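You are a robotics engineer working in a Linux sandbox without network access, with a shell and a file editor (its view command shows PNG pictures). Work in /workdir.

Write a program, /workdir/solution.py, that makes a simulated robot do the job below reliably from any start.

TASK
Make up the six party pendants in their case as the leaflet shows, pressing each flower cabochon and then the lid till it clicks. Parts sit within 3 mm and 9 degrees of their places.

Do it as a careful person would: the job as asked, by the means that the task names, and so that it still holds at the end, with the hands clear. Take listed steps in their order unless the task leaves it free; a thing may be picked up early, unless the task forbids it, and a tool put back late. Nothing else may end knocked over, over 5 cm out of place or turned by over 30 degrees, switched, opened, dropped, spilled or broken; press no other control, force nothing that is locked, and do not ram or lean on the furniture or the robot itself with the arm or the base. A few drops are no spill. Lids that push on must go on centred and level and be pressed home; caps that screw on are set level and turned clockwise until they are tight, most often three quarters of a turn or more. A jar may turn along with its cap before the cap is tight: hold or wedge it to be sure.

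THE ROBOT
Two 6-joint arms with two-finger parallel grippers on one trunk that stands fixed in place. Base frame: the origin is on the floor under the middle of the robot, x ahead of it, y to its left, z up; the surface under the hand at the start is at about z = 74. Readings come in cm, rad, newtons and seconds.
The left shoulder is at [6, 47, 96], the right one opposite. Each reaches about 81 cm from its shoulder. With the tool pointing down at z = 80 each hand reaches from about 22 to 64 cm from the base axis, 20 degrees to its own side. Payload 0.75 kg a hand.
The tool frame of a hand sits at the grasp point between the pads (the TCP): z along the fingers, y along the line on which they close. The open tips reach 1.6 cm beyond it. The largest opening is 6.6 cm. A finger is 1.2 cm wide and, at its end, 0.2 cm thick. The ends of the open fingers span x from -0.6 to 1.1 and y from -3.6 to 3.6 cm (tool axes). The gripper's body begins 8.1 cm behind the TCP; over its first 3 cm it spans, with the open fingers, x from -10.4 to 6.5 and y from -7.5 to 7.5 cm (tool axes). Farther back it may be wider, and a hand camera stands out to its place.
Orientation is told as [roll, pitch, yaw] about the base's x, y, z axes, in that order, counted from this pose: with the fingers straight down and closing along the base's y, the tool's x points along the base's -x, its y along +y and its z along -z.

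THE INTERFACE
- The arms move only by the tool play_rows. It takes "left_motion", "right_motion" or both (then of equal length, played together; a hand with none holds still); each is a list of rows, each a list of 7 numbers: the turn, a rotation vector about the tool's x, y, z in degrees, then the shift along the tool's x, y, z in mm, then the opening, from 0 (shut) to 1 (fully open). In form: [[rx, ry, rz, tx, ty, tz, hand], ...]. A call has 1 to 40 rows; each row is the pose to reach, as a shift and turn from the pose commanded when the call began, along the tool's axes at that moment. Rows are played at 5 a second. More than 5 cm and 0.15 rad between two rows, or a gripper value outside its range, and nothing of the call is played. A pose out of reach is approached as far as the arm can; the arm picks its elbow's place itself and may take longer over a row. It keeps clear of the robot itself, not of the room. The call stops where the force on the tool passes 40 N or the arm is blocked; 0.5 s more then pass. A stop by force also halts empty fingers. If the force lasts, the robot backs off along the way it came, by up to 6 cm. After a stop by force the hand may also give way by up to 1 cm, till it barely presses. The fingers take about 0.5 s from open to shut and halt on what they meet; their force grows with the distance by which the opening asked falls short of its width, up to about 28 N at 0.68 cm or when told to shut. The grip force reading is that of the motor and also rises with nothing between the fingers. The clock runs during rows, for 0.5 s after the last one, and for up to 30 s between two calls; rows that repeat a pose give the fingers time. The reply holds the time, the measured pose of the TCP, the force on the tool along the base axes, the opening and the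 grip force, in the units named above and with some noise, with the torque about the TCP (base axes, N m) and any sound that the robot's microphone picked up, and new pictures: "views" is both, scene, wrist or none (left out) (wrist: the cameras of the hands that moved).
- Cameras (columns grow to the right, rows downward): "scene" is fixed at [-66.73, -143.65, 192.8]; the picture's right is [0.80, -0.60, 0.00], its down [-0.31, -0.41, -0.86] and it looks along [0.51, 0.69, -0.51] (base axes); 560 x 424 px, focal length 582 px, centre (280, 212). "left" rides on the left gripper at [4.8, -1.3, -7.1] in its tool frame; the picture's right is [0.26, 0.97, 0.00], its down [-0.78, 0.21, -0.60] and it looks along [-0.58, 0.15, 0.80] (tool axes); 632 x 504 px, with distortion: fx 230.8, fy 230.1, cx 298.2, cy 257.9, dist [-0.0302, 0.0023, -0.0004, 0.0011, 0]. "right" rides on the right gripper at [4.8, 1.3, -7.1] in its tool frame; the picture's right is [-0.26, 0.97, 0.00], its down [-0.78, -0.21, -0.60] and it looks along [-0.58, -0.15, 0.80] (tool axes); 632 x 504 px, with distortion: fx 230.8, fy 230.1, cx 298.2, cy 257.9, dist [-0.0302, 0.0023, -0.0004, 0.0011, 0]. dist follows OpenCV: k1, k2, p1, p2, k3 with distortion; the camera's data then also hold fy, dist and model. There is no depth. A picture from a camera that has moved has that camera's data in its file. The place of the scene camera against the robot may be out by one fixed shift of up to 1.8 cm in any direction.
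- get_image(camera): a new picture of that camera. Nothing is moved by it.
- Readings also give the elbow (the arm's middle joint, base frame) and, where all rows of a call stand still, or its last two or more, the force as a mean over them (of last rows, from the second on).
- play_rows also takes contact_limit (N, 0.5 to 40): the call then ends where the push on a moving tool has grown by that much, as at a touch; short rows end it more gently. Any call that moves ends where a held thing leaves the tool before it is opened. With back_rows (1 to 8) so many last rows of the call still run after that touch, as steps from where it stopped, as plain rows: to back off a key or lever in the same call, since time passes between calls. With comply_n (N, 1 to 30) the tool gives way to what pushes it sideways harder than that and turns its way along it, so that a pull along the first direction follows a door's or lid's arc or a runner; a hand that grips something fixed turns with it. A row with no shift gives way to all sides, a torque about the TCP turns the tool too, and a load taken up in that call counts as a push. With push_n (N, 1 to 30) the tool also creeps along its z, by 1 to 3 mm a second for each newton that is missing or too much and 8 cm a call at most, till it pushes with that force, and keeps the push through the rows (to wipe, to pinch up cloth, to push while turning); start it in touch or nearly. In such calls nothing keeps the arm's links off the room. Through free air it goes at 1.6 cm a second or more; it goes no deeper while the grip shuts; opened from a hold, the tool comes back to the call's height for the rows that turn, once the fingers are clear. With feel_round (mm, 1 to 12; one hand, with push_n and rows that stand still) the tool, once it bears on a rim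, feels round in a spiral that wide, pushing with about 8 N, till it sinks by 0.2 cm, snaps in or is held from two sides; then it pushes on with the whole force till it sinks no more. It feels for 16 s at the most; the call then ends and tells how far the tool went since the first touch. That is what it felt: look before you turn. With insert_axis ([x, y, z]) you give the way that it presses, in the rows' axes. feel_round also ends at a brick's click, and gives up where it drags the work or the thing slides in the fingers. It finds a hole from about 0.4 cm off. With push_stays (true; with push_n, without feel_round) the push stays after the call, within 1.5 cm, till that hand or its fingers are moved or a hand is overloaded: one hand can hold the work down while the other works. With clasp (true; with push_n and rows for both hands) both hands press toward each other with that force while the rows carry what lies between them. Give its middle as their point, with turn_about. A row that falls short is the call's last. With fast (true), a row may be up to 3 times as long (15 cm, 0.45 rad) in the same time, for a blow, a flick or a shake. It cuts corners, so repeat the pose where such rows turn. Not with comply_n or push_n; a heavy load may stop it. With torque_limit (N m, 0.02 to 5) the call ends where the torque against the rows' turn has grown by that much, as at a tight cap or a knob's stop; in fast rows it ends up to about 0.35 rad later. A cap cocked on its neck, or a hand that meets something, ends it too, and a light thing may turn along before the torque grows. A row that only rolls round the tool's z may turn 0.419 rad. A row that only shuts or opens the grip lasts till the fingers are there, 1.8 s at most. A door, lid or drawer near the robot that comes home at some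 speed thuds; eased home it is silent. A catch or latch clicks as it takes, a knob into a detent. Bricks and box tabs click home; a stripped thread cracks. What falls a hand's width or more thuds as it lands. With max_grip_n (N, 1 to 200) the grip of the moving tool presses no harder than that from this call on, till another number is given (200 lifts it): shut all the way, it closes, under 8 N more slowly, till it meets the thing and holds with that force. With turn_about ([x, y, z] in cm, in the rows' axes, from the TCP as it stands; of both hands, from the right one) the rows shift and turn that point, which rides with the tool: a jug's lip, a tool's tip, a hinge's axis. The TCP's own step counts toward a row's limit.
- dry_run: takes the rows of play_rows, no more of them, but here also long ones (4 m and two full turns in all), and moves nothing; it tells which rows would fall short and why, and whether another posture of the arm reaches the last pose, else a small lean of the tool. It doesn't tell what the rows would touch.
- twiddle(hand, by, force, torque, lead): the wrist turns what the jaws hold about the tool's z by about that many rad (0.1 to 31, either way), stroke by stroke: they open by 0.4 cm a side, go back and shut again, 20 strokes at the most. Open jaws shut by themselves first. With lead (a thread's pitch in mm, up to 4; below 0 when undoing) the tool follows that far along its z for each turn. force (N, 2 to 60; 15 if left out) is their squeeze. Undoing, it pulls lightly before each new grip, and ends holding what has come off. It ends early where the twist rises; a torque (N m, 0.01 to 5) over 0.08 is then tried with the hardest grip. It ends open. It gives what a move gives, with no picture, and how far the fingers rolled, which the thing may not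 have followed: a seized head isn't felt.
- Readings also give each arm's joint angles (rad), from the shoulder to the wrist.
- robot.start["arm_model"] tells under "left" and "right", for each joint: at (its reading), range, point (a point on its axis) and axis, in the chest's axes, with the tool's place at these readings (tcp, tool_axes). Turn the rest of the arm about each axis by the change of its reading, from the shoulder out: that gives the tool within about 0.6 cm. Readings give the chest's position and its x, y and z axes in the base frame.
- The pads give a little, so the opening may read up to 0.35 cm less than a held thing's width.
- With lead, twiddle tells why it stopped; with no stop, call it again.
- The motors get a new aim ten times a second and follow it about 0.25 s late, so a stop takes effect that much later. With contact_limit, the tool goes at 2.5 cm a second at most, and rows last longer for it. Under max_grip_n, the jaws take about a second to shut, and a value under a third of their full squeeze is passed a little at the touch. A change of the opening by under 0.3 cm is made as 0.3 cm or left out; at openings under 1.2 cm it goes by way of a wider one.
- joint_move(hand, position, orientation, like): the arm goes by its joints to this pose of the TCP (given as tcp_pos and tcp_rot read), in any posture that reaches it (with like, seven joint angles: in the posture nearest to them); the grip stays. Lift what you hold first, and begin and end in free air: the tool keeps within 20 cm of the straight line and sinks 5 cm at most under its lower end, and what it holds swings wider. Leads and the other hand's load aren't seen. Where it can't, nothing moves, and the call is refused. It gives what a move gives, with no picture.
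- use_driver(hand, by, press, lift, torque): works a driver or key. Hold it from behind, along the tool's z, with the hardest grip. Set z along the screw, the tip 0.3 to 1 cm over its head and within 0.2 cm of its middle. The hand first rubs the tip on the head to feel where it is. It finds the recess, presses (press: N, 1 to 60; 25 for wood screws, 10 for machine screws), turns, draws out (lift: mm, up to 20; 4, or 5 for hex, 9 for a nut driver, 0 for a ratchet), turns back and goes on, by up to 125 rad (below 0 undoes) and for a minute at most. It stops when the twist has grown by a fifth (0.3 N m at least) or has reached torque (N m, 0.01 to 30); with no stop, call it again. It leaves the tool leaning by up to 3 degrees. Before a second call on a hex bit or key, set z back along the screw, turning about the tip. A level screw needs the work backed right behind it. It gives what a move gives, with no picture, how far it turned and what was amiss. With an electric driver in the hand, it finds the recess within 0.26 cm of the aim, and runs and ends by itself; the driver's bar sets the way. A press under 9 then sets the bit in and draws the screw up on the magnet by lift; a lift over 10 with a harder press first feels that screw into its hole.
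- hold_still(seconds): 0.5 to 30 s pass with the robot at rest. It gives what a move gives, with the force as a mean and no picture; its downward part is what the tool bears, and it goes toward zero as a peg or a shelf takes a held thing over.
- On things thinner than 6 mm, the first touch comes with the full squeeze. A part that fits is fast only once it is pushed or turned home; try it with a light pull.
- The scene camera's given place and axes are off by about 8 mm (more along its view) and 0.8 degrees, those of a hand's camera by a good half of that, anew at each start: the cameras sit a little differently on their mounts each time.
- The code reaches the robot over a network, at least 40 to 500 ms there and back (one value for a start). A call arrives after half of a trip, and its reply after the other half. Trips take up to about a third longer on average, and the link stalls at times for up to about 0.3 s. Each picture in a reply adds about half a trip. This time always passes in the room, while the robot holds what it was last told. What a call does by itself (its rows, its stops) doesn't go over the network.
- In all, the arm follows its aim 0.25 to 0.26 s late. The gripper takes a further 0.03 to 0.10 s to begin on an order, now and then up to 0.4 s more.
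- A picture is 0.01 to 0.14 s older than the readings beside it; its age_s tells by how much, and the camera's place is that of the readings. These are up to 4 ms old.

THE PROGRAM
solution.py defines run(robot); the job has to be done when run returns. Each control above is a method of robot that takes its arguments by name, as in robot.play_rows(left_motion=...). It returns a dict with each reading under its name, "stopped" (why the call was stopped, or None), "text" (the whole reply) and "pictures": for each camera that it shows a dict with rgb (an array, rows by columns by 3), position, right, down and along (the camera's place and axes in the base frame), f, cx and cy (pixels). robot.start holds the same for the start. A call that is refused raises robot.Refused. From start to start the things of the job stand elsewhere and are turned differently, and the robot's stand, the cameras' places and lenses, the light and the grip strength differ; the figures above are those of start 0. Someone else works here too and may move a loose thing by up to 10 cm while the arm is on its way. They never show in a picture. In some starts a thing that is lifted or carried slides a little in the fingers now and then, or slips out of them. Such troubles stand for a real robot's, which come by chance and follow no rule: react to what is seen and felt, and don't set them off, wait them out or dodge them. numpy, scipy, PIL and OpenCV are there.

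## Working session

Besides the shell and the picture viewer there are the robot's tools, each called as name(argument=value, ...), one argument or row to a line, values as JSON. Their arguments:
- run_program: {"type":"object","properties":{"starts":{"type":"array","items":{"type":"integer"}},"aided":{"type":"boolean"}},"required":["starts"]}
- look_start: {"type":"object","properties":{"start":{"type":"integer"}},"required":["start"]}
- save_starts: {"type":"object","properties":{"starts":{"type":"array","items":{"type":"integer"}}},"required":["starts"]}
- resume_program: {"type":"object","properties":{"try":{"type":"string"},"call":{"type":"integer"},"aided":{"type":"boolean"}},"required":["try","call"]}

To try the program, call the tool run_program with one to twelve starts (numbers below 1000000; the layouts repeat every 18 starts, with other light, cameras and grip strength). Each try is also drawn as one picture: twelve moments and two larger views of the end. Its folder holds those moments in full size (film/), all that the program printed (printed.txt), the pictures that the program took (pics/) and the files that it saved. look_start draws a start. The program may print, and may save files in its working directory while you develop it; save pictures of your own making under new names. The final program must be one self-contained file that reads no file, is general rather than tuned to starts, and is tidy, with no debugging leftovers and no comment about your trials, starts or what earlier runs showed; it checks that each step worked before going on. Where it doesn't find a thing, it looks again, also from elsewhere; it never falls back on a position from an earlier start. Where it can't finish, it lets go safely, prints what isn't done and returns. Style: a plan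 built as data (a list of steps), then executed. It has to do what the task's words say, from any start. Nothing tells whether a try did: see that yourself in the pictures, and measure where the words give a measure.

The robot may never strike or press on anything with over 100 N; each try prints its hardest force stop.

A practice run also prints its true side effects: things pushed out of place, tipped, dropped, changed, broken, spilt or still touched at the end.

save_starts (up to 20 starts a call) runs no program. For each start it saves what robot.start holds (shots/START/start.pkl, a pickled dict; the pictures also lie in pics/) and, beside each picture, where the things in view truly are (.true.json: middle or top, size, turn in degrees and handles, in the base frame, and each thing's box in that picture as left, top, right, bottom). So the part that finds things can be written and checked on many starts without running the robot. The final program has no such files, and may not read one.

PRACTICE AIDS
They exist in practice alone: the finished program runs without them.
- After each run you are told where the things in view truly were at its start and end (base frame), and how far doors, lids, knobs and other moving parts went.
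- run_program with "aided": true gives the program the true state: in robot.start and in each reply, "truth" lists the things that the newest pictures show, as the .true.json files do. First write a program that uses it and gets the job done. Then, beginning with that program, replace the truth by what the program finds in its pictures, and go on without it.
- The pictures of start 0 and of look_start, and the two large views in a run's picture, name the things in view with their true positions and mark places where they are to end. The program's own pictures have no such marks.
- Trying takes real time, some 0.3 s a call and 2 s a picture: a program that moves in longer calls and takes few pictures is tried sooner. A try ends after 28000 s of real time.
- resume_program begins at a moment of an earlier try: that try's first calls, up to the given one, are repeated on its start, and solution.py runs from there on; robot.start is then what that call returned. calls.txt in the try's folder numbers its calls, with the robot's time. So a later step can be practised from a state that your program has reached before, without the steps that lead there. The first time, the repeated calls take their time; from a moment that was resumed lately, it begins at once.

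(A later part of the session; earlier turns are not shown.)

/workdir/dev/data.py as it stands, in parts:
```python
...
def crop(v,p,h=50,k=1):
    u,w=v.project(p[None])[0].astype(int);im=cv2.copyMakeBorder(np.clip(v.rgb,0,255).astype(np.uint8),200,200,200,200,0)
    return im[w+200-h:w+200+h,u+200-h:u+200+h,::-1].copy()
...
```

View /workdir/runs/029_start2123/film.png

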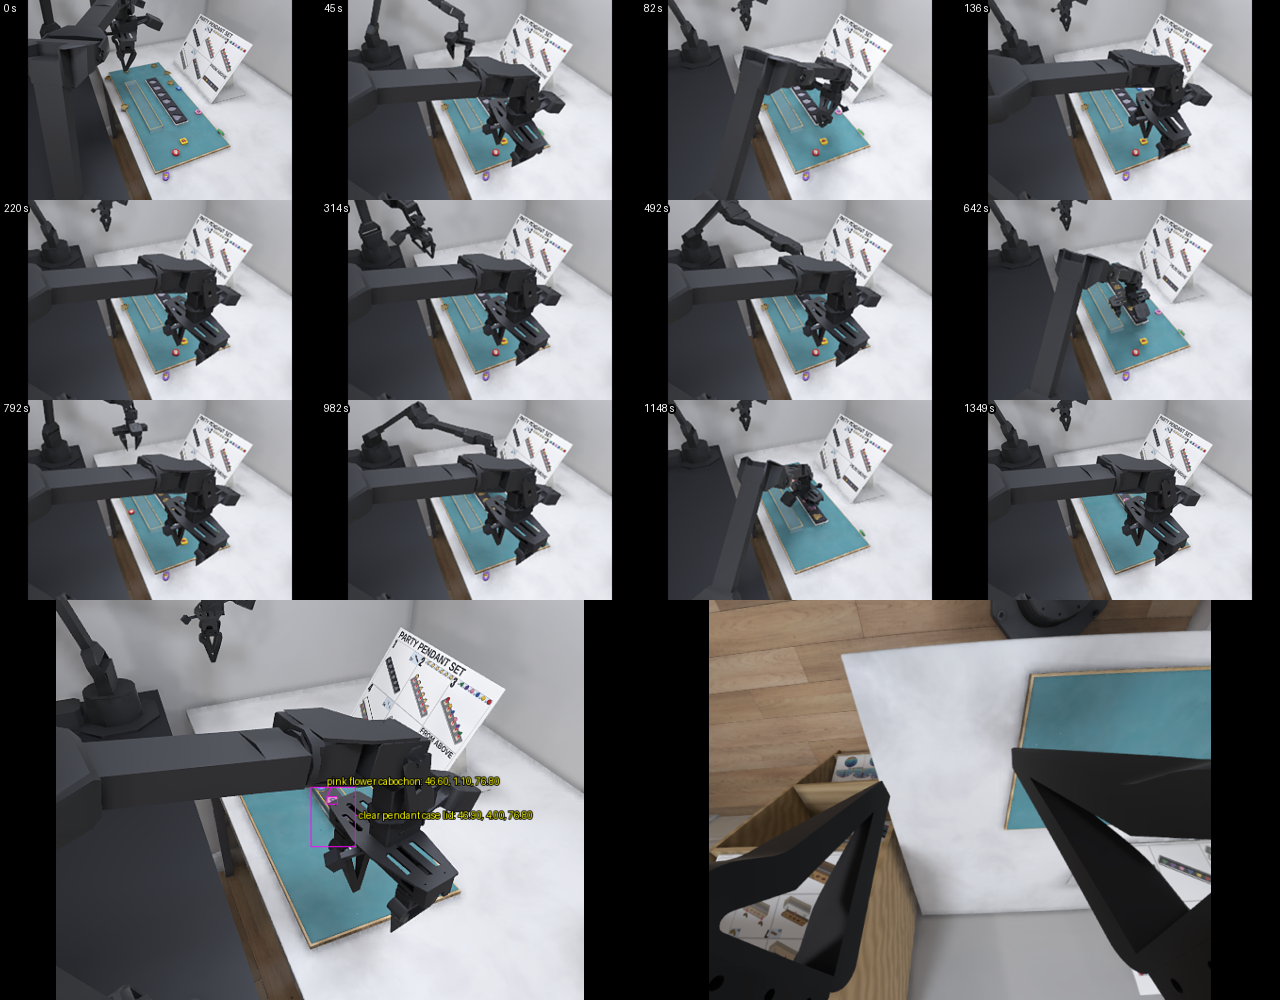

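```bash
cd /workdir; ls runs/029_start2123/pics | tail -8; cat > dev/last.py <<'E'
import sys,glob
from PIL import Image,ImageDraw
ims=[]
for d in sorted(glob.glob(f'/workdir/runs/{sys.argv[1]}*')):
    f=sorted(glob.glob(d+'/pics/*.png'))[-1]
    im=Image.open(f).convert('RGB');ImageDraw.Draw(im).text((5,5),d.split('/')[-1],fill=(255,0,0));ims.append(im)
W,H=ims[0].size
o=Image.new('RGB',(W*3,H*((len(ims)+2)//3)))
for i,im in enumerate(ims):o.paste(im,(W*(i%3),H*(i//3)))
o.save('/tmp/o.png')
E
python3 dev/last.py 029
```

```text
881_right.json
881_right.png
884_left.json
884_left.png
885_right.json
885_right.png
888_left.json
888_left.png
```

View /tmp/o.png

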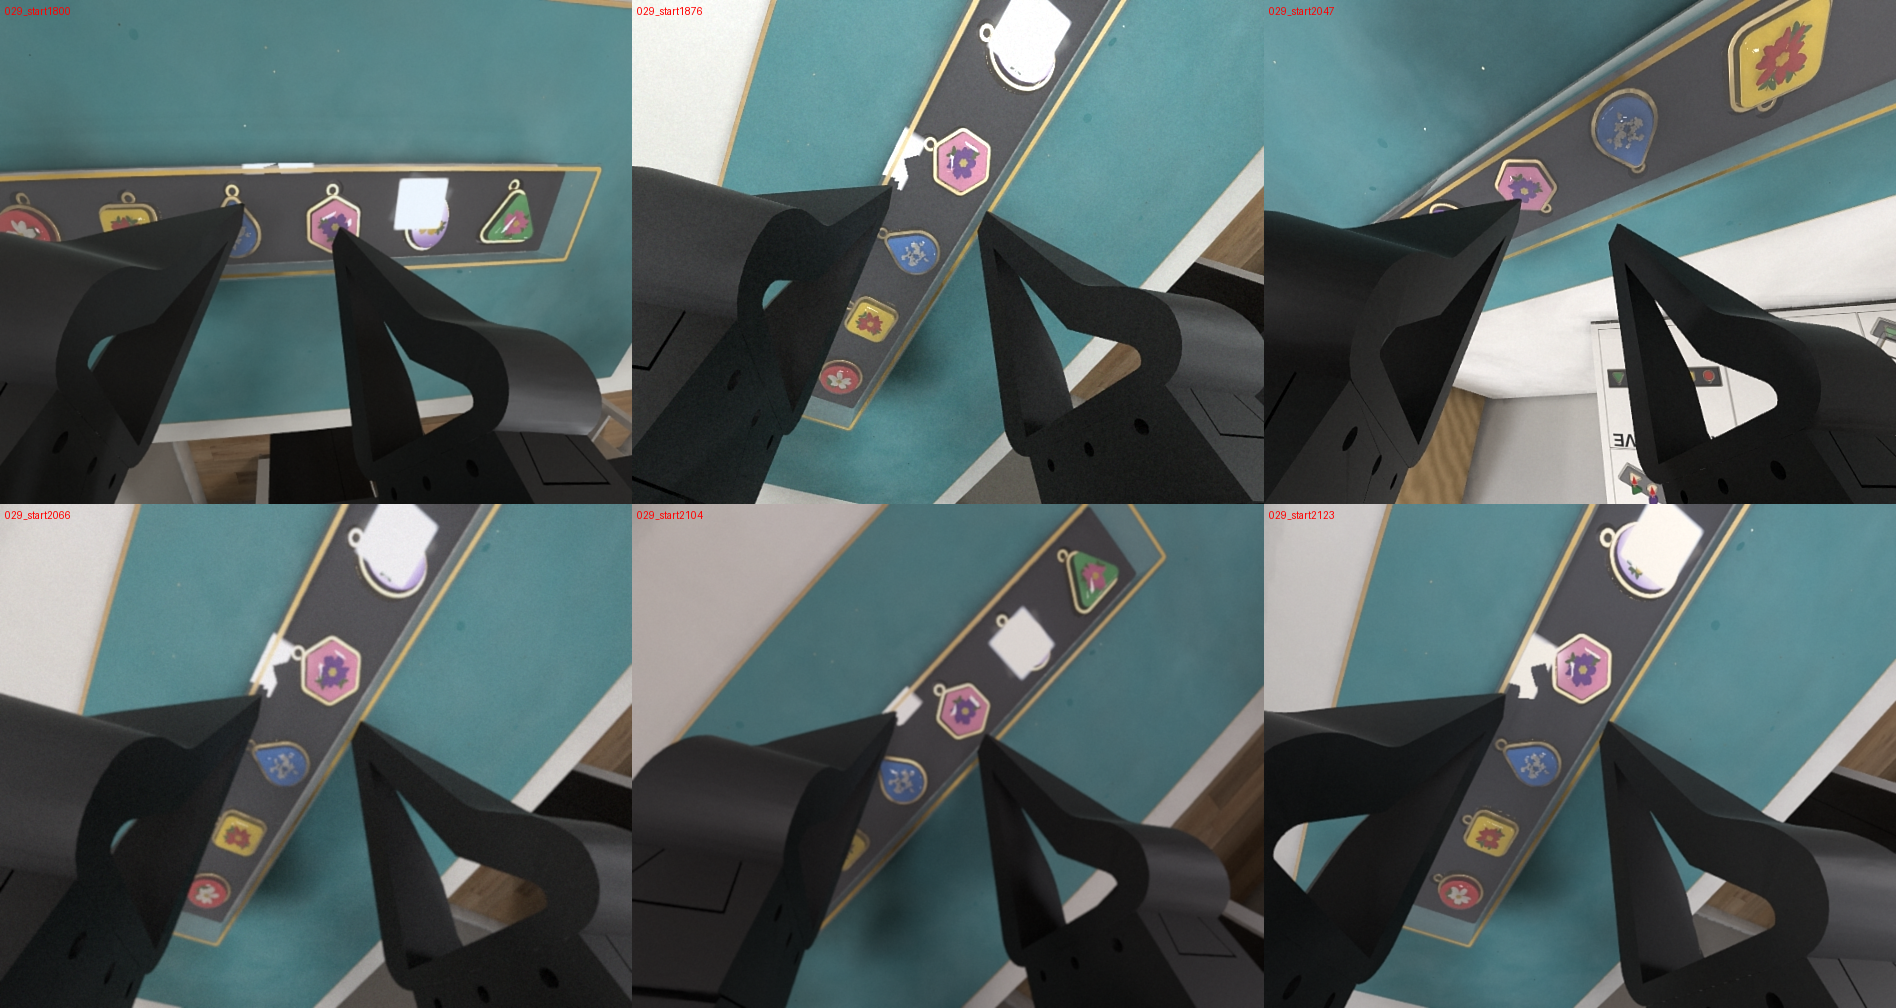

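```bash
cd /workdir; cat > dev/last3.py <<'E'
import sys,glob
from PIL import Image,ImageDraw
ims=[]
for a in sys.argv[1:]:
    fs=sorted(glob.glob(f'/workdir/runs/{a}/pics/*.png'),key=lambda f:int(f.split('/')[-1].split('_')[0]))
    for f in fs[-3:-1]:
        im=Image.open(f).convert('RGB').crop((0,0,632,400));ImageDraw.Draw(im).text((5,5),a+' '+f.split('/')[-1],fill=(255,0,0));ims.append(im)
W,H=ims[0].size
o=Image.new('RGB',(W*2,H*((len(ims)+1)//2)))
for i,im in enumerate(ims):o.paste(im,(W*(i%2),H*(i//2)))
o.save('/tmp/o.png')
E
python3 dev/last3.py 029_start2047 029_start2123
```

```text
(no output)
```

View /tmp/o.png

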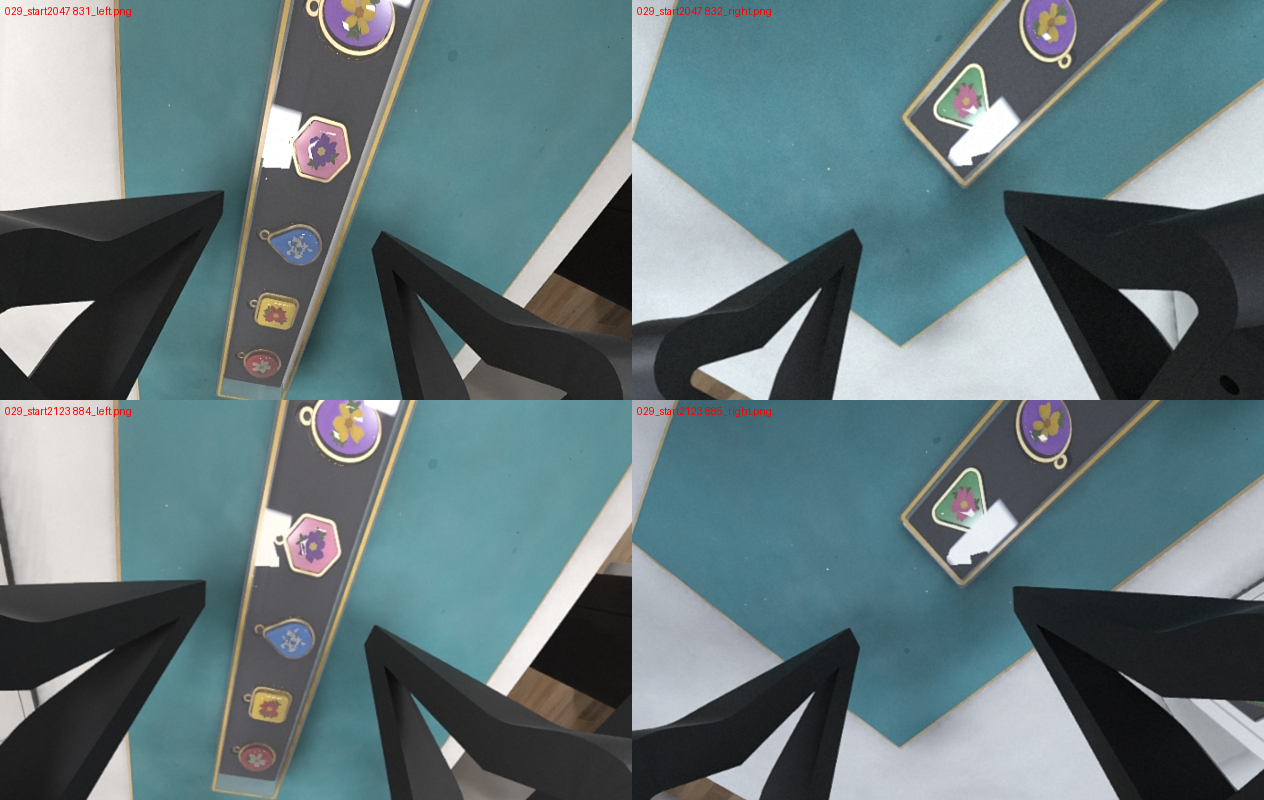

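run_program(
  starts=[1819,1838,1857,1895,1914,1990],
)

```text
start 1819: the program ran to its end; ended at 1654 s after 845 calls; force stops 0; side effects: none; picture: runs/030_start1819/film.png
truly, at the start (base frame, cm): round pendant setting middle [34.0, 29.3, 75.5], turned 137.0 degrees; square pendant setting middle [28.8, 36.7, 75.5], turned -115.0 degrees; teardrop pendant setting middle [28.9, 12.5, 75.5], turned -113.0 degrees; hexagon pendant setting middle [59.0, 6.1, 75.2], turned 157.0 degrees; oval pendant setting middle [58.8, 19.2, 75.4], turned 56.0 degrees; triangle pendant setting middle [45.7, 26.6, 75.5], turned 84.0 degrees; red flower cabochon middle [49.1, -25.2, 75.7], turned -45.0 degrees; yellow flower cabochon middle [31.1, -29.1, 75.7], turned 114.0 degrees; blue flower cabochon middle [27.0, -16.9, 74.6], turned 7.0 degrees; pink flower cabochon middle [55.1, -7.0, 75.7], turned -4.0 degrees; purple flower cabochon middle [35.3, -19.4, 75.7], turned 44.0 degrees; green flower cabochon middle [27.3, -2.8, 74.6], turned -137.0 degrees; clear pendant case lid middle [36.0, 4.0, 76.2], turned -90.0 degrees; teal project board middle [43.5, 4.0, 74.5], turned -90.0 degrees; long pendant case middle [47.0, 4.0, 75.8], turned -90.0 degrees
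truly, at the end (base frame, cm): round pendant setting middle [46.7, 18.0, 76.3], turned -91.0 degrees; square pendant setting middle [46.8, 12.4, 76.3], turned -90.0 degrees; teardrop pendant setting middle [46.7, 6.8, 76.3], turned -90.0 degrees; hexagon pendant setting middle [46.8, 1.2, 76.3], turned -91.0 degrees; oval pendant setting middle [46.7, -4.5, 76.3], turned -92.0 degrees; triangle pendant setting middle [46.7, -10.1, 76.3], turned -90.0 degrees; red flower cabochon middle [46.4, 18.0, 76.8], turned -77.0 degrees; yellow flower cabochon middle [46.5, 12.4, 76.8], turned 0.0 degrees; blue flower cabochon middle [46.5, 6.8, 76.8], turned -89.0 degrees; pink flower cabochon middle [46.5, 1.2, 76.8], turned -31.0 degrees; purple flower cabochon middle [46.4, -4.5, 76.8], turned -91.0 degrees; green flower cabochon middle [45.9, -10.4, 76.8], turned 151.0 degrees; clear pendant case lid middle [46.8, 4.0, 76.8], turned -90.0 degrees
All six pendants are made up and the case is shut.

start 1838: the program ran to its end; ended at 1357 s after 826 calls; force stops 0; side effects: none; picture: runs/030_start1838/film.png
truly, at the start (base frame, cm): round pendant setting middle [51.5, 35.9, 75.5], turned -139.0 degrees; square pendant setting middle [28.9, 11.9, 75.5], turned 122.0 degrees; teardrop pendant setting middle [56.8, 16.2, 75.5], turned -136.0 degrees; hexagon pendant setting middle [55.0, 7.0, 75.5], turned -122.0 degrees; oval pendant setting middle [51.7, 27.1, 75.5], turned -125.0 degrees; triangle pendant setting middle [57.2, 39.1, 75.0], turned 3.0 degrees; red flower cabochon middle [30.4, -26.3, 75.7], turned -175.0 degrees; yellow flower cabochon middle [32.0, -19.4, 75.7], turned 139.0 degrees; blue flower cabochon middle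 [57.0, -10.3, 75.7], turned -105.0 degrees; pink flower cabochon middle [52.8, -3.2, 75.7], turned -99.0 degrees; purple flower cabochon middle [45.6, -29.9, 75.7], turned 55.0 degrees; green flower cabochon middle [57.6, -16.2, 75.7], turned -77.0 degrees; clear pendant case lid middle [36.0, 4.0, 76.2], turned -90.0 degrees; teal project board middle [43.5, 4.0, 74.5], turned -90.0 degrees; long pendant case middle [47.0, 4.0, 75.8], turned -90.0 degrees
truly, at the end (base frame, cm): round pendant setting middle [46.7, 18.2, 76.3], turned -91.0 degrees; square pendant setting middle [46.7, 12.6, 76.3], turned -90.0 degrees; teardrop pendant setting middle [46.7, 6.9, 76.3], turned -91.0 degrees; hexagon pendant setting middle [46.7, 1.4, 76.3], turned -90.0 degrees; oval pendant setting middle [46.8, -4.3, 76.3], turned -91.0 degrees; triangle pendant setting middle [46.7, -9.9, 76.3], turned -90.0 degrees; red flower cabochon middle [46.5, 18.2, 76.8], turned 157.0 degrees; yellow flower cabochon middle [46.4, 12.6, 76.8], turned -91.0 degrees; blue flower cabochon middle [46.4, 6.9, 76.8], turned -92.0 degrees; pink flower cabochon middle [46.4, 1.4, 76.8], turned -90.0 degrees; purple flower cabochon middle [46.5, -4.3, 76.8], turned 89.0 degrees; green flower cabochon middle [46.4, -9.9, 76.8], turned -92.0 degrees; clear pendant case lid middle [46.8, 4.1, 76.8], turned -90.0 degrees
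All six pendants are made up and the case is shut.

start 1857: the program ran to its end; ended at 1659 s after 842 calls; force stops 0; side effects: none; picture: runs/030_start1857/film.png
truly, at the start (base frame, cm): round pendant setting middle [59.2, 14.9, 75.2], turned 71.0 degrees; square pendant setting middle [37.1, 38.1, 75.5], turned -4.0 degrees; teardrop pendant setting middle [59.1, 28.4, 75.2], turned 117.0 degrees; hexagon pendant setting middle [29.4, 22.2, 75.5], turned -74.0 degrees; oval pendant setting middle [28.5, 15.8, 75.5], turned 105.0 degrees; triangle pendant setting middle [49.4, 29.8, 75.5], turned -148.0 degrees; red flower cabochon middle [37.7, -34.8, 74.6], turned 70.0 degrees; yellow flower cabochon middle [51.5, -29.5, 75.7], turned -180.0 degrees; blue flower cabochon middle [57.0, -7.2, 75.7], turned 60.0 degrees; pink flower cabochon middle [56.8, -14.6, 75.7], turned -78.0 degrees; purple flower cabochon middle [49.4, -20.2, 75.7], turned 112.0 degrees; green flower cabochon middle [55.3, 7.4, 75.7], turned -10.0 degrees; clear pendant case lid middle [36.0, 4.0, 76.2], turned -90.0 degrees; long pendant case middle [47.0, 4.0, 75.8], turned -90.0 degrees; teal project board middle [43.5, 4.0, 74.5], turned -90.0 degrees
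truly, at the end (base frame, cm): round pendant setting middle [46.8, 18.1, 76.3], turned -92.0 degrees; square pendant setting middle [46.8, 12.5, 76.3], turned -90.0 degrees; teardrop pendant setting middle [46.8, 6.9, 76.3], turned -90.0 degrees; hexagon pendant setting middle [46.9, 1.2, 76.3], turned -90.0 degrees; oval pendant setting middle [46.8, -4.4, 76.3], turned -90.0 degrees; red flower cabochon middle [46.5, 18.1, 76.8], turned -27.0 degrees; yellow flower cabochon middle [46.5, 12.5, 76.8], turned 90.0 degrees; blue flower cabochon middle [46.5, 6.9, 76.8], turned -88.0 degrees; pink flower cabochon middle [46.6, 1.2, 76.8], turned -91.0 degrees; purple flower cabochon middle [46.5, -4.4, 76.8], turned -89.0 degrees; clear pendant case lid middle [46.8, 4.1, 76.8], turned -90.0 degrees
All six pendants are made up and the case is shut.

start 1895: the program ran to its end; ended at 1426 s after 844 calls; force stops 0; side effects: none; picture: runs/030_start1895/film.png
truly, at the start (base frame, cm): round pendant setting middle [34.3, 19.2, 75.5], turned 108.0 degrees; square pendant setting middle [33.9, 40.1, 75.5], turned 38.0 degrees; teardrop pendant setting middle [62.9, 2.5, 75.5], turned 169.0 degrees; hexagon pendant setting middle [33.9, 8.9, 75.5], turned 114.0 degrees; oval pendant setting middle [61.4, 8.2, 75.5], turned -178.0 degrees; triangle pendant setting middle [62.4, 18.6, 75.5], turned -167.0 degrees; red flower cabochon middle [57.2, -28.6, 74.6], turned 94.0 degrees; yellow flower cabochon middle [34.9, -25.9, 75.2], turned 84.0 degrees; blue flower cabochon middle [63.4, -23.4, 75.7], turned 14.0 degrees; pink flower cabochon middle [55.2, -13.1, 75.7], turned 94.0 degrees; purple flower cabochon middle [42.7, -21.5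, 75.7], turned -43.0 degrees; green flower cabochon middle [61.4, -7.8, 75.7], turned 149.0 degrees; clear pendant case lid middle [41.0, 9.0, 76.2], turned -90.0 degrees; teal project board middle [48.5, 9.0, 74.5], turned -90.0 degrees; long pendant case middle [52.0, 9.0, 75.8], turned -90.0 degrees
truly, at the end (base frame, cm): round pendant setting middle [51.7, 23.0, 76.3], turned -91.0 degrees; square pendant setting middle [51.7, 17.4, 76.3], turned -91.0 degrees; teardrop pendant setting middle [51.7, 11.8, 76.3], turned -88.0 degrees; hexagon pendant setting middle [51.7, 6.2, 76.3], turned -90.0 degrees; oval pendant setting middle [51.7, 0.5, 76.3], turned -90.0 degrees; triangle pendant setting middle [51.7, -5.0, 76.3], turned -90.0 degrees; red flower cabochon middle [51.4, 23.0, 76.8], turned -31.0 degrees; yellow flower cabochon middle [51.4, 17.4, 76.8], turned -90.0 degrees; blue flower cabochon middle [51.4, 11.8, 76.8], turned -88.0 degrees; pink flower cabochon middle [51.4, 6.2, 76.8], turned 31.0 degrees; purple flower cabochon middle [51.4, 0.5, 76.8], turned 91.0 degrees; green flower cabochon middle [50.9, -5.3, 76.8], turned 150.0 degrees; clear pendant case lid middle [51.8, 9.0, 76.8], turned -90.0 degrees; teal project board middle [48.5, 9.0, 74.5], turned -90.0 degrees
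All six pendants are made up and the case is shut.

start 1914: the program ran to its end; ended at 1652 s after 859 calls; force stops 0; side effects: none; picture: runs/030_start1914/film.png
truly, at the start (base frame, cm): round pendant setting middle [29.1, 19.4, 75.5], turned -133.0 degrees; square pendant setting middle [56.9, 10.4, 75.5], turned 41.0 degrees; teardrop pendant setting middle [29.0, -3.5, 75.5], turned 173.0 degrees; hexagon pendant setting middle [48.6, 31.6, 75.5], turned -35.0 degrees; oval pendant setting middle [31.8, 30.3, 75.5], turned 62.0 degrees; triangle pendant setting middle [56.2, 19.0, 75.5], turned 123.0 degrees; red flower cabochon middle [47.4, -20.1, 75.7], turned -80.0 degrees; yellow flower cabochon middle [41.4, -30.8, 75.3], turned 47.0 degrees; blue flower cabochon middle [58.1, -6.4, 75.7], turned 105.0 degrees; pink flower cabochon middle [27.8, -10.3, 75.2], turned -175.0 degrees; purple flower cabochon middle [46.4, -29.6, 75.7], turned 123.0 degrees; green flower cabochon middle [52.9, -4.9, 75.7], turned -90.0 degrees; clear pendant case lid middle [36.0, 4.0, 76.2], turned -90.0 degrees; teal project board middle [43.5, 4.0, 74.5], turned -90.0 degrees; long pendant case middle [47.0, 4.0, 75.8], turned -90.0 degrees
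truly, at the end (base frame, cm): round pendant setting middle [46.8, 18.1, 76.3], turned -90.0 degrees; square pendant setting middle [46.8, 12.5, 76.3], turned -91.0 degrees; teardrop pendant setting middle [46.8, 6.9, 76.3], turned -90.0 degrees; hexagon pendant setting middle [46.8, 1.3, 76.3], turned -91.0 degrees; oval pendant setting middle [46.9, -4.3, 76.3], turned -90.0 degrees; triangle pendant setting middle [46.8, -10.0, 76.3], turned -89.0 degrees; red flower cabochon middle [46.5, 18.1, 76.8], turned -111.0 degrees; yellow flower cabochon middle [46.5, 12.5, 76.8], turned -93.0 degrees; blue flower cabochon middle [46.5, 6.9, 76.8], turned -90.0 degrees; pink flower cabochon middle [46.5, 1.3, 76.8], turned -92.0 degrees; purple flower cabochon middle [46.6, -4.3, 76.8], turned -89.0 degrees; clear pendant case lid middle [46.9, 4.1, 76.8], turned -90.0 degrees
put the green cabochon on: the green cabochon is not where it was
All six pendants are made up and the case is shut.

start 1990: the program ran to its end; ended at 1415 s after 861 calls; force stops 1, the hardest at 40 N; side effects: none; picture: runs/030_start1990/film.png
truly, at the start (base frame, cm): round pendant setting middle [48.1, 42.4, 75.5], turned 128.0 degrees; square pendant setting middle [34.3, 29.7, 75.5], turned -89.0 degrees; teardrop pendant setting middle [62.0, 17.0, 75.5], turned -43.0 degrees; hexagon pendant setting middle [60.6, 28.9, 75.5], turned -177.0 degrees; oval pendant setting middle [39.7, 36.5, 75.5], turned -78.0 degrees; triangle pendant setting middle [53.2, 32.3, 75.5], turned 12.0 degrees; red flower cabochon middle [36.9, -29.3, 74.6], turned 155.0 degrees; yellow flower cabochon middle [36.2, -16.3, 75.7], turned 4.0 degrees; blue flower cabochon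 middle [51.4, -11.5, 75.7], turned -70.0 degrees; pink flower cabochon middle [32.8, 11.7, 75.2], turned -67.0 degrees; purple flower cabochon middle [51.3, -28.9, 74.6], turned -25.0 degrees; green flower cabochon middle [64.8, -8.7, 74.9], turned -148.0 degrees; clear pendant case lid middle [41.0, 9.0, 76.2], turned -90.0 degrees; teal project board middle [48.5, 9.0, 74.5], turned -90.0 degrees; long pendant case middle [52.0, 9.0, 75.8], turned -90.0 degrees
truly, at the end (base frame, cm): round pendant setting middle [51.6, 23.1, 76.3], turned -90.0 degrees; square pendant setting middle [51.7, 17.6, 76.3], turned -91.0 degrees; teardrop pendant setting middle [51.7, 12.1, 76.3], turned -91.0 degrees; hexagon pendant setting middle [51.6, 6.5, 76.3], turned -89.0 degrees; oval pendant setting middle [51.7, 0.8, 76.3], turned -90.0 degrees; triangle pendant setting middle [51.7, -4.8, 76.3], turned -91.0 degrees; red flower cabochon middle [51.4, 23.1, 76.8], turned 73.0 degrees; yellow flower cabochon middle [51.4, 17.6, 76.8], turned -91.0 degrees; blue flower cabochon middle [51.4, 12.1, 76.8], turned -92.0 degrees; pink flower cabochon middle [51.3, 6.5, 76.8], turned 90.0 degrees; purple flower cabochon middle [51.4, 0.8, 76.8], turned -93.0 degrees; green flower cabochon middle [50.9, -4.5, 76.8], turned 29.0 degrees; clear pendant case lid middle [51.7, 9.2, 76.8], turned -90.0 degrees; teal project board middle [48.5, 9.0, 74.5], turned -90.0 degrees; long pendant case middle [51.7, 9.2, 75.8], turned -90.0 degrees
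All six pendants are made up and the case is shut.
```

```bash
cd /workdir; cmp solution.py dev/lib.py && cmp solution.py runs/030_start1990/solution.py && echo same; python3 dev/last3.py 030_start1857 030_start1914
```

```text
same
```

View /tmp/o.png

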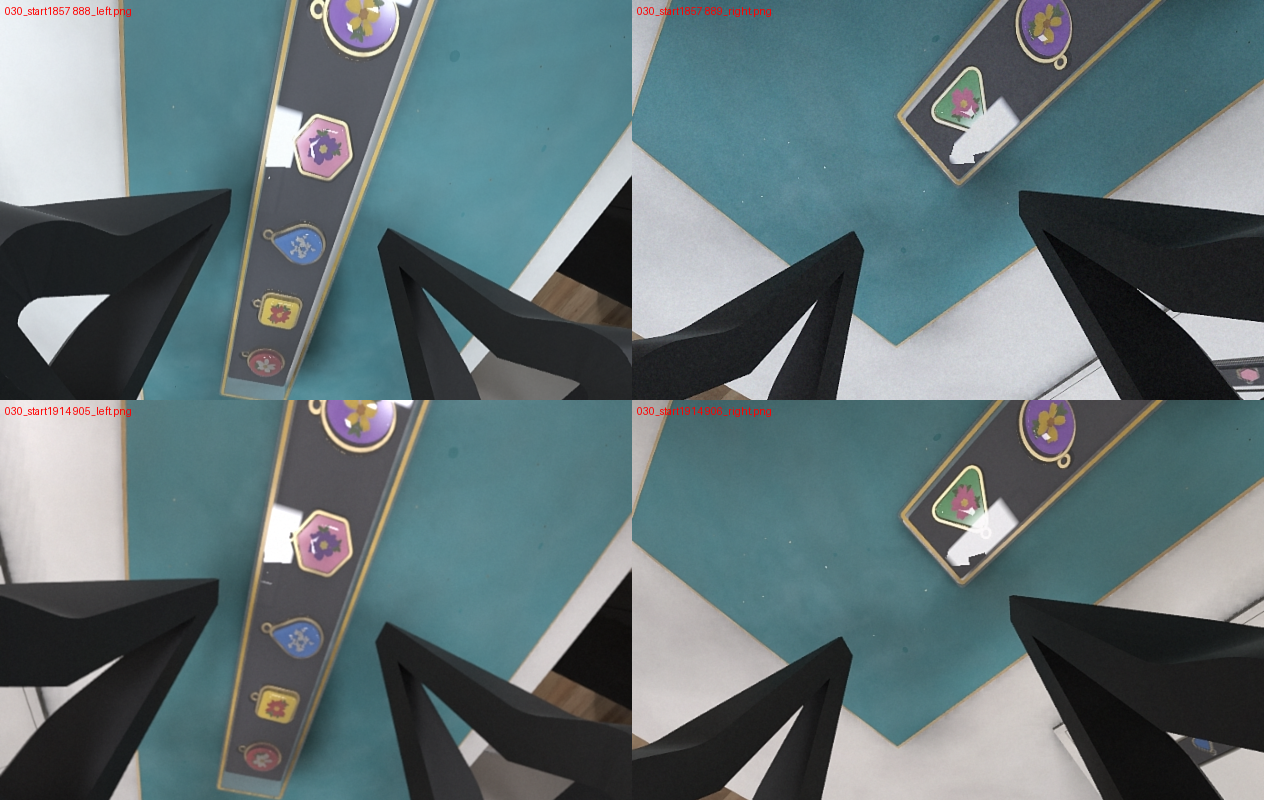

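run_program(
  starts=[1933,1952,1971,2009,2028,2085],
)

```text
start 1933: the program ran to its end; ended at 1478 s after 844 calls; force stops 0; side effects: none; picture: runs/031_start1933/film.png
truly, at the start (base frame, cm): round pendant setting middle [52.8, 36.0, 75.5], turned 156.0 degrees; square pendant setting middle [35.0, 33.8, 75.5], turned -75.0 degrees; teardrop pendant setting middle [59.6, 17.6, 75.5], turned -147.0 degrees; hexagon pendant setting middle [32.4, 23.9, 75.0], turned -174.0 degrees; oval pendant setting middle [44.9, 24.7, 75.5], turned -79.0 degrees; triangle pendant setting middle [61.1, 27.3, 75.5], turned -1.0 degrees; red flower cabochon middle [45.6, -33.3, 74.6], turned 140.0 degrees; yellow flower cabochon middle [53.6, -35.1, 74.6], turned -92.0 degrees; blue flower cabochon middle [34.3, -15.7, 75.7], turned -126.0 degrees; pink flower cabochon middle [60.5, -31.4, 75.1], turned 6.0 degrees; purple flower cabochon middle [36.9, -34.6, 74.6], turned -24.0 degrees; green flower cabochon middle [62.9, 7.3, 75.7], turned 83.0 degrees; clear pendant case lid middle [41.0, 4.0, 76.2], turned -90.0 degrees; teal project board middle [48.5, 4.0, 74.5], turned -90.0 degrees; long pendant case middle [52.0, 4.0, 75.8], turned -90.0 degrees
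truly, at the end (base frame, cm): round pendant setting middle [52.0, 17.9, 76.3], turned -91.0 degrees; square pendant setting middle [51.9, 12.4, 76.3], turned -91.0 degrees; teardrop pendant setting middle [51.8, 6.8, 76.3], turned -90.0 degrees; hexagon pendant setting middle [51.9, 1.1, 76.3], turned -90.0 degrees; oval pendant setting middle [51.9, -4.5, 76.3], turned -90.0 degrees; triangle pendant setting middle [51.8, -10.0, 76.3], turned -90.0 degrees; red flower cabochon middle [51.7, 17.9, 76.8], turned 147.0 degrees; yellow flower cabochon middle [51.6, 12.4, 76.8], turned 180.0 degrees; blue flower cabochon middle [51.6, 6.8, 76.8], turned -88.0 degrees; pink flower cabochon middle [51.6, 1.1, 76.8], turned -30.0 degrees; purple flower cabochon middle [51.6, -4.5, 76.8], turned 92.0 degrees; green flower cabochon middle [51.0, -9.7, 76.8], turned 30.0 degrees; clear pendant case lid middle [51.9, 4.0, 76.8], turned -90.0 degrees
All six pendants are made up and the case is shut.

start 1952: the program ran to its end; ended at 1305 s after 813 calls; force stops 0; side effects: none; picture: runs/031_start1952/film.png
truly, at the start (base frame, cm): round pendant setting middle [58.9, 39.2, 75.0], turned -155.0 degrees; square pendant setting middle [55.7, 15.9, 75.5], turned -41.0 degrees; teardrop pendant setting middle [48.3, 30.3, 75.5], turned 89.0 degrees; hexagon pendant setting middle [55.6, 23.0, 75.5], turned 91.0 degrees; oval pendant setting middle [29.1, 39.6, 74.4], turned -68.0 degrees; triangle pendant setting middle [48.8, 36.3, 75.5], turned -64.0 degrees; red flower cabochon middle [37.2, -33.7, 74.6], turned -3.0 degrees; yellow flower cabochon middle [47.8, -28.9, 75.7], turned 21.0 degrees; blue flower cabochon middle [53.1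, 2.2, 75.7], turned 85.0 degrees; pink flower cabochon middle [53.4, 8.3, 75.7], turned 37.0 degrees; purple flower cabochon middle [36.8, -27.0, 75.7], turned 165.0 degrees; green flower cabochon middle [57.7, -23.8, 75.7], turned -63.0 degrees; clear pendant case lid middle [37.4, -3.7, 76.2], turned -94.0 degrees; teal project board middle [43.5, 4.0, 74.5], turned -90.0 degrees; long pendant case middle [47.0, 4.0, 75.8], turned -90.0 degrees
truly, at the end (base frame, cm): round pendant setting middle [46.8, 18.1, 76.3], turned -90.0 degrees; square pendant setting middle [46.8, 12.5, 76.3], turned -91.0 degrees; teardrop pendant setting middle [46.8, 6.9, 76.3], turned -90.0 degrees; hexagon pendant setting middle [46.8, 1.4, 76.3], turned -90.0 degrees; oval pendant setting middle [46.7, -4.4, 76.3], turned -90.0 degrees; triangle pendant setting middle [46.7, -9.9, 76.3], turned -90.0 degrees; red flower cabochon middle [46.5, 18.2, 76.8], turned -12.0 degrees; yellow flower cabochon middle [46.5, 12.6, 76.8], turned -1.0 degrees; blue flower cabochon middle [46.5, 6.9, 76.8], turned -93.0 degrees; pink flower cabochon middle [46.5, 1.4, 76.8], turned 89.0 degrees; purple flower cabochon middle [46.4, -4.4, 76.8], turned -89.0 degrees; green flower cabochon middle [45.9, -9.7, 76.8], turned 30.0 degrees; clear pendant case lid middle [46.8, 4.1, 76.8], turned -90.0 degrees
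lay the square setting in its recess: the square setting is not where it was
All six pendants are made up and the case is shut.

start 1971: the program ran to its end; ended at 1559 s after 896 calls; force stops 0; side effects: none; picture: runs/031_start1971/film.png
truly, at the start (base frame, cm): round pendant setting middle [47.9, 40.9, 75.5], turned -112.0 degrees; square pendant setting middle [28.7, 24.6, 75.5], turned 25.0 degrees; teardrop pendant setting middle [36.7, 31.4, 75.5], turned -54.0 degrees; hexagon pendant setting middle [55.5, 16.5, 75.5], turned -110.0 degrees; oval pendant setting middle [27.7, 37.3, 75.0], turned -8.0 degrees; triangle pendant setting middle [56.4, 24.6, 75.5], turned 132.0 degrees; red flower cabochon middle [45.3, -30.1, 74.6], turned 100.0 degrees; yellow flower cabochon middle [52.9, -29.9, 74.6], turned 125.0 degrees; blue flower cabochon middle [57.5, -0.7, 75.7], turned 139.0 degrees; pink flower cabochon middle [58.0, -24.4, 75.7], turned -123.0 degrees; purple flower cabochon middle [35.0, -17.1, 75.7], turned 57.0 degrees; green flower cabochon middle [27.6, 4.3, 75.2], turned -85.0 degrees; clear pendant case lid middle [36.0, 9.0, 76.2], turned -90.0 degrees; long pendant case middle [47.0, 9.0, 75.8], turned -90.0 degrees; teal project board middle [43.5, 9.0, 74.5], turned -90.0 degrees; pendant set leaflet middle [80.6, -1.7, 87.3], turned -76.0 degrees
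truly, at the end (base frame, cm): round pendant setting middle [46.7, 23.2, 76.3], turned -90.0 degrees; square pendant setting middle [46.7, 17.6, 76.3], turned -91.0 degrees; teardrop pendant setting middle [46.7, 12.0, 76.3], turned -90.0 degrees; hexagon pendant setting middle [46.7, 6.4, 76.3], turned -90.0 degrees; oval pendant setting middle [46.7, 0.7, 76.3], turned -92.0 degrees; triangle pendant setting middle [46.7, -4.9, 76.3], turned -90.0 degrees; red flower cabochon middle [46.4, 23.2, 76.8], turned -4.0 degrees; yellow flower cabochon middle [46.4, 17.6, 76.8], turned 179.0 degrees; blue flower cabochon middle [46.4, 12.0, 76.8], turned -89.0 degrees; pink flower cabochon middle [46.4, 6.4, 76.8], turned -29.0 degrees; purple flower cabochon middle [46.4, 0.7, 76.8], turned 89.0 degrees; green flower cabochon middle [46.0, -5.2, 76.8], turned 151.0 degrees; clear pendant case lid middle [46.8, 9.1, 76.8], turned 90.0 degrees; teal project board middle [43.5, 9.0, 74.5], turned -90.0 degrees; long pendant case middle [46.8, 9.1, 75.8], turned -90.0 degrees
lay the oval setting in its recess: the left hand did not get to its place
All six pendants are made up and the case is shut.

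start 2009: the program ran to its end; ended at 1363 s after 805 calls; force stops 0; side effects: none; picture: runs/031_start2009/film.png
truly, at the start (base frame, cm): round pendant setting middle [54.7, 20.8, 75.5], turned -2.0 degrees; square pendant setting middle [59.3, 30.3, 75.1], turned -67.0 degrees; teardrop pendant setting middle [36.2, 39.2, 75.1], turned -172.0 degrees; hexagon pendant setting middle [51.0, 33.7, 75.5], turned 108.0 degrees; oval pendant setting middle [27.8, 1.5, 75.2], turned 86.0 degrees; triangle pendant setting middle [60.1, 16.6, 74.9], turned -72.0 degrees; red flower cabochon middle [53.4, -35.0, 74.6], turned 144.0 degrees; yellow flower cabochon middle [33.0, -24.6, 75.7], turned 81.0 degrees; blue flower cabochon middle [57.9, -23.6, 75.7], turned -45.0 degrees; pink flower cabochon middle [54.7, -17.4, 75.7], turned -52.0 degrees; purple flower cabochon middle [37.1, -27.4, 75.7], turned -178.0 degrees; green flower cabochon middle [26.5, -15.9, 74.6], turned 166.0 degrees; clear pendant case lid middle [36.0, 4.0, 76.2], turned -90.0 degrees; teal project board middle [43.5, 4.0, 74.5], turned -90.0 degrees; long pendant case middle [47.0, 4.0, 75.8], turned -90.0 degrees
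truly, at the end (base frame, cm): round pendant setting middle [46.8, 18.1, 76.3], turned -90.0 degrees; square pendant setting middle [46.8, 12.5, 76.3], turned -89.0 degrees; teardrop pendant setting middle [46.8, 6.9, 76.3], turned -90.0 degrees; hexagon pendant setting middle [46.8, 1.2, 76.3], turned -89.0 degrees; oval pendant setting middle [46.9, -4.4, 76.3], turned -90.0 degrees; red flower cabochon middle [46.5, 18.1, 76.8], turned 82.0 degrees; yellow flower cabochon middle [46.5, 12.5, 76.8], turned -90.0 degrees; blue flower cabochon middle [46.6, 6.9, 76.8], turned -89.0 degrees; pink flower cabochon middle [46.5, 1.2, 76.8], turned -29.0 degrees; purple flower cabochon middle [46.6, -4.4, 76.8], turned -93.0 degrees; clear pendant case lid middle [46.9, 4.1, 76.8], turned -90.0 degrees
All six pendants are made up and the case is shut.

start 2028: the program ran to its end; ended at 1470 s after 827 calls; force stops 0; side effects: none; picture: runs/031_start2028/film.png
truly, at the start (base frame, cm): round pendant setting middle [52.0, 37.1, 75.5], turned -92.0 degrees; square pendant setting middle [56.9, 12.2, 75.5], turned -22.0 degrees; teardrop pendant setting middle [44.3, 40.2, 74.4], turned -64.0 degrees; hexagon pendant setting middle [56.9, 3.8, 75.5], turned -177.0 degrees; oval pendant setting middle [39.7, 29.7, 75.5], turned -45.0 degrees; triangle pendant setting middle [27.7, 26.4, 75.2], turned -167.0 degrees; red flower cabochon middle [38.0, -34.8, 74.6], turned 12.0 degrees; yellow flower cabochon middle [30.1, -28.7, 75.7], turned 145.0 degrees; blue flower cabochon middle [32.8, -18.6, 75.7], turned 124.0 degrees; pink flower cabochon middle [53.4, -12.2, 75.7], turned -52.0 degrees; purple flower cabochon middle [47.3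, -33.6, 74.6], turned 69.0 degrees; green flower cabochon middle [57.0, -25.0, 75.7], turned 105.0 degrees; clear pendant case lid middle [36.0, 4.0, 76.2], turned -90.0 degrees; teal project board middle [43.5, 4.0, 74.5], turned -90.0 degrees; long pendant case middle [47.0, 4.0, 75.8], turned -90.0 degrees
truly, at the end (base frame, cm): round pendant setting middle [46.7, 18.1, 76.3], turned -91.0 degrees; square pendant setting middle [46.7, 12.5, 76.3], turned -90.0 degrees; teardrop pendant setting middle [46.7, 6.9, 76.3], turned -89.0 degrees; hexagon pendant setting middle [46.8, 1.2, 76.3], turned -91.0 degrees; oval pendant setting middle [46.7, -4.4, 76.3], turned -92.0 degrees; triangle pendant setting middle [46.7, -10.0, 76.3], turned -90.0 degrees; red flower cabochon middle [46.4, 18.1, 76.8], turned -58.0 degrees; yellow flower cabochon middle [46.4, 12.5, 76.8], turned -2.0 degrees; blue flower cabochon middle [46.4, 6.9, 76.8], turned -88.0 degrees; pink flower cabochon middle [46.5, 1.2, 76.8], turned -31.0 degrees; purple flower cabochon middle [46.4, -4.4, 76.8], turned 88.0 degrees; green flower cabochon middle [45.9, -9.7, 76.8], turned 30.0 degrees; clear pendant case lid middle [46.8, 4.0, 76.8], turned -90.0 degrees
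All six pendants are made up and the case is shut.

start 2085: the program ran to its end; ended at 1639 s after 914 calls; force stops 1, the hardest at 40 N; side effects: none; picture: runs/031_start2085/film.png
truly, at the start (base frame, cm): round pendant setting middle [46.4, 37.4, 75.5], turned -110.0 degrees; square pendant setting middle [37.7, 34.8, 75.5], turned -83.0 degrees; teardrop pendant setting middle [53.3, 26.2, 75.5], turned 21.0 degrees; hexagon pendant setting middle [56.2, 8.9, 75.5], turned 141.0 degrees; oval pendant setting middle [59.8, 26.4, 75.0], turned 43.0 degrees; triangle pendant setting middle [33.7, 26.7, 75.5], turned -83.0 degrees; red flower cabochon middle [37.5, -34.1, 74.6], turned 169.0 degrees; yellow flower cabochon middle [50.9, -34.1, 74.6], turned -78.0 degrees; blue flower cabochon middle [56.0, 0.2, 75.7], turned 106.0 degrees; pink flower cabochon middle [28.0, -11.0, 75.4], turned 95.0 degrees; purple flower cabochon middle [30.6, -19.3, 75.7], turned 62.0 degrees; green flower cabochon middle [56.2, -8.5, 75.7], turned 57.0 degrees; clear pendant case lid middle [36.0, 4.0, 76.2], turned -90.0 degrees; teal project board middle [43.5, 4.0, 74.5], turned -90.0 degrees; long pendant case middle [47.0, 4.0, 75.8], turned -90.0 degrees
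truly, at the end (base frame, cm): round pendant setting middle [46.8, 18.2, 76.3], turned -90.0 degrees; square pendant setting middle [46.8, 12.6, 76.3], turned -90.0 degrees; teardrop pendant setting middle [46.8, 7.0, 76.3], turned -91.0 degrees; hexagon pendant setting middle [46.8, 1.3, 76.3], turned -91.0 degrees; oval pendant setting middle [46.8, -4.3, 76.3], turned -90.0 degrees; triangle pendant setting middle [46.9, -9.9, 76.3], turned -90.0 degrees; red flower cabochon middle [46.5, 18.2, 76.8], turned -118.0 degrees; yellow flower cabochon middle [46.5, 12.6, 76.8], turned -90.0 degrees; blue flower cabochon middle [46.5, 7.0, 76.8], turned -89.0 degrees; pink flower cabochon middle [46.5, 1.3, 76.8], turned -152.0 degrees; purple flower cabochon middle [46.5, -4.3, 76.8], turned -89.0 degrees; green flower cabochon middle [46.1, -9.6, 76.8], turned 30.0 degrees; clear pendant case lid middle [46.9, 4.1, 76.8], turned -90.0 degrees
lay the hexagon setting in its recess: the left arm was held up (stopped in row 5 (left hand): the held thing left the tool; the commanded pose is now the measured one)
put the red cabochon on: the right arm was held up (stopped in row 14 (right hand): the held thing left the tool; the commanded pose is now the measured one)
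All six pendants are made up and the case is shut.
```

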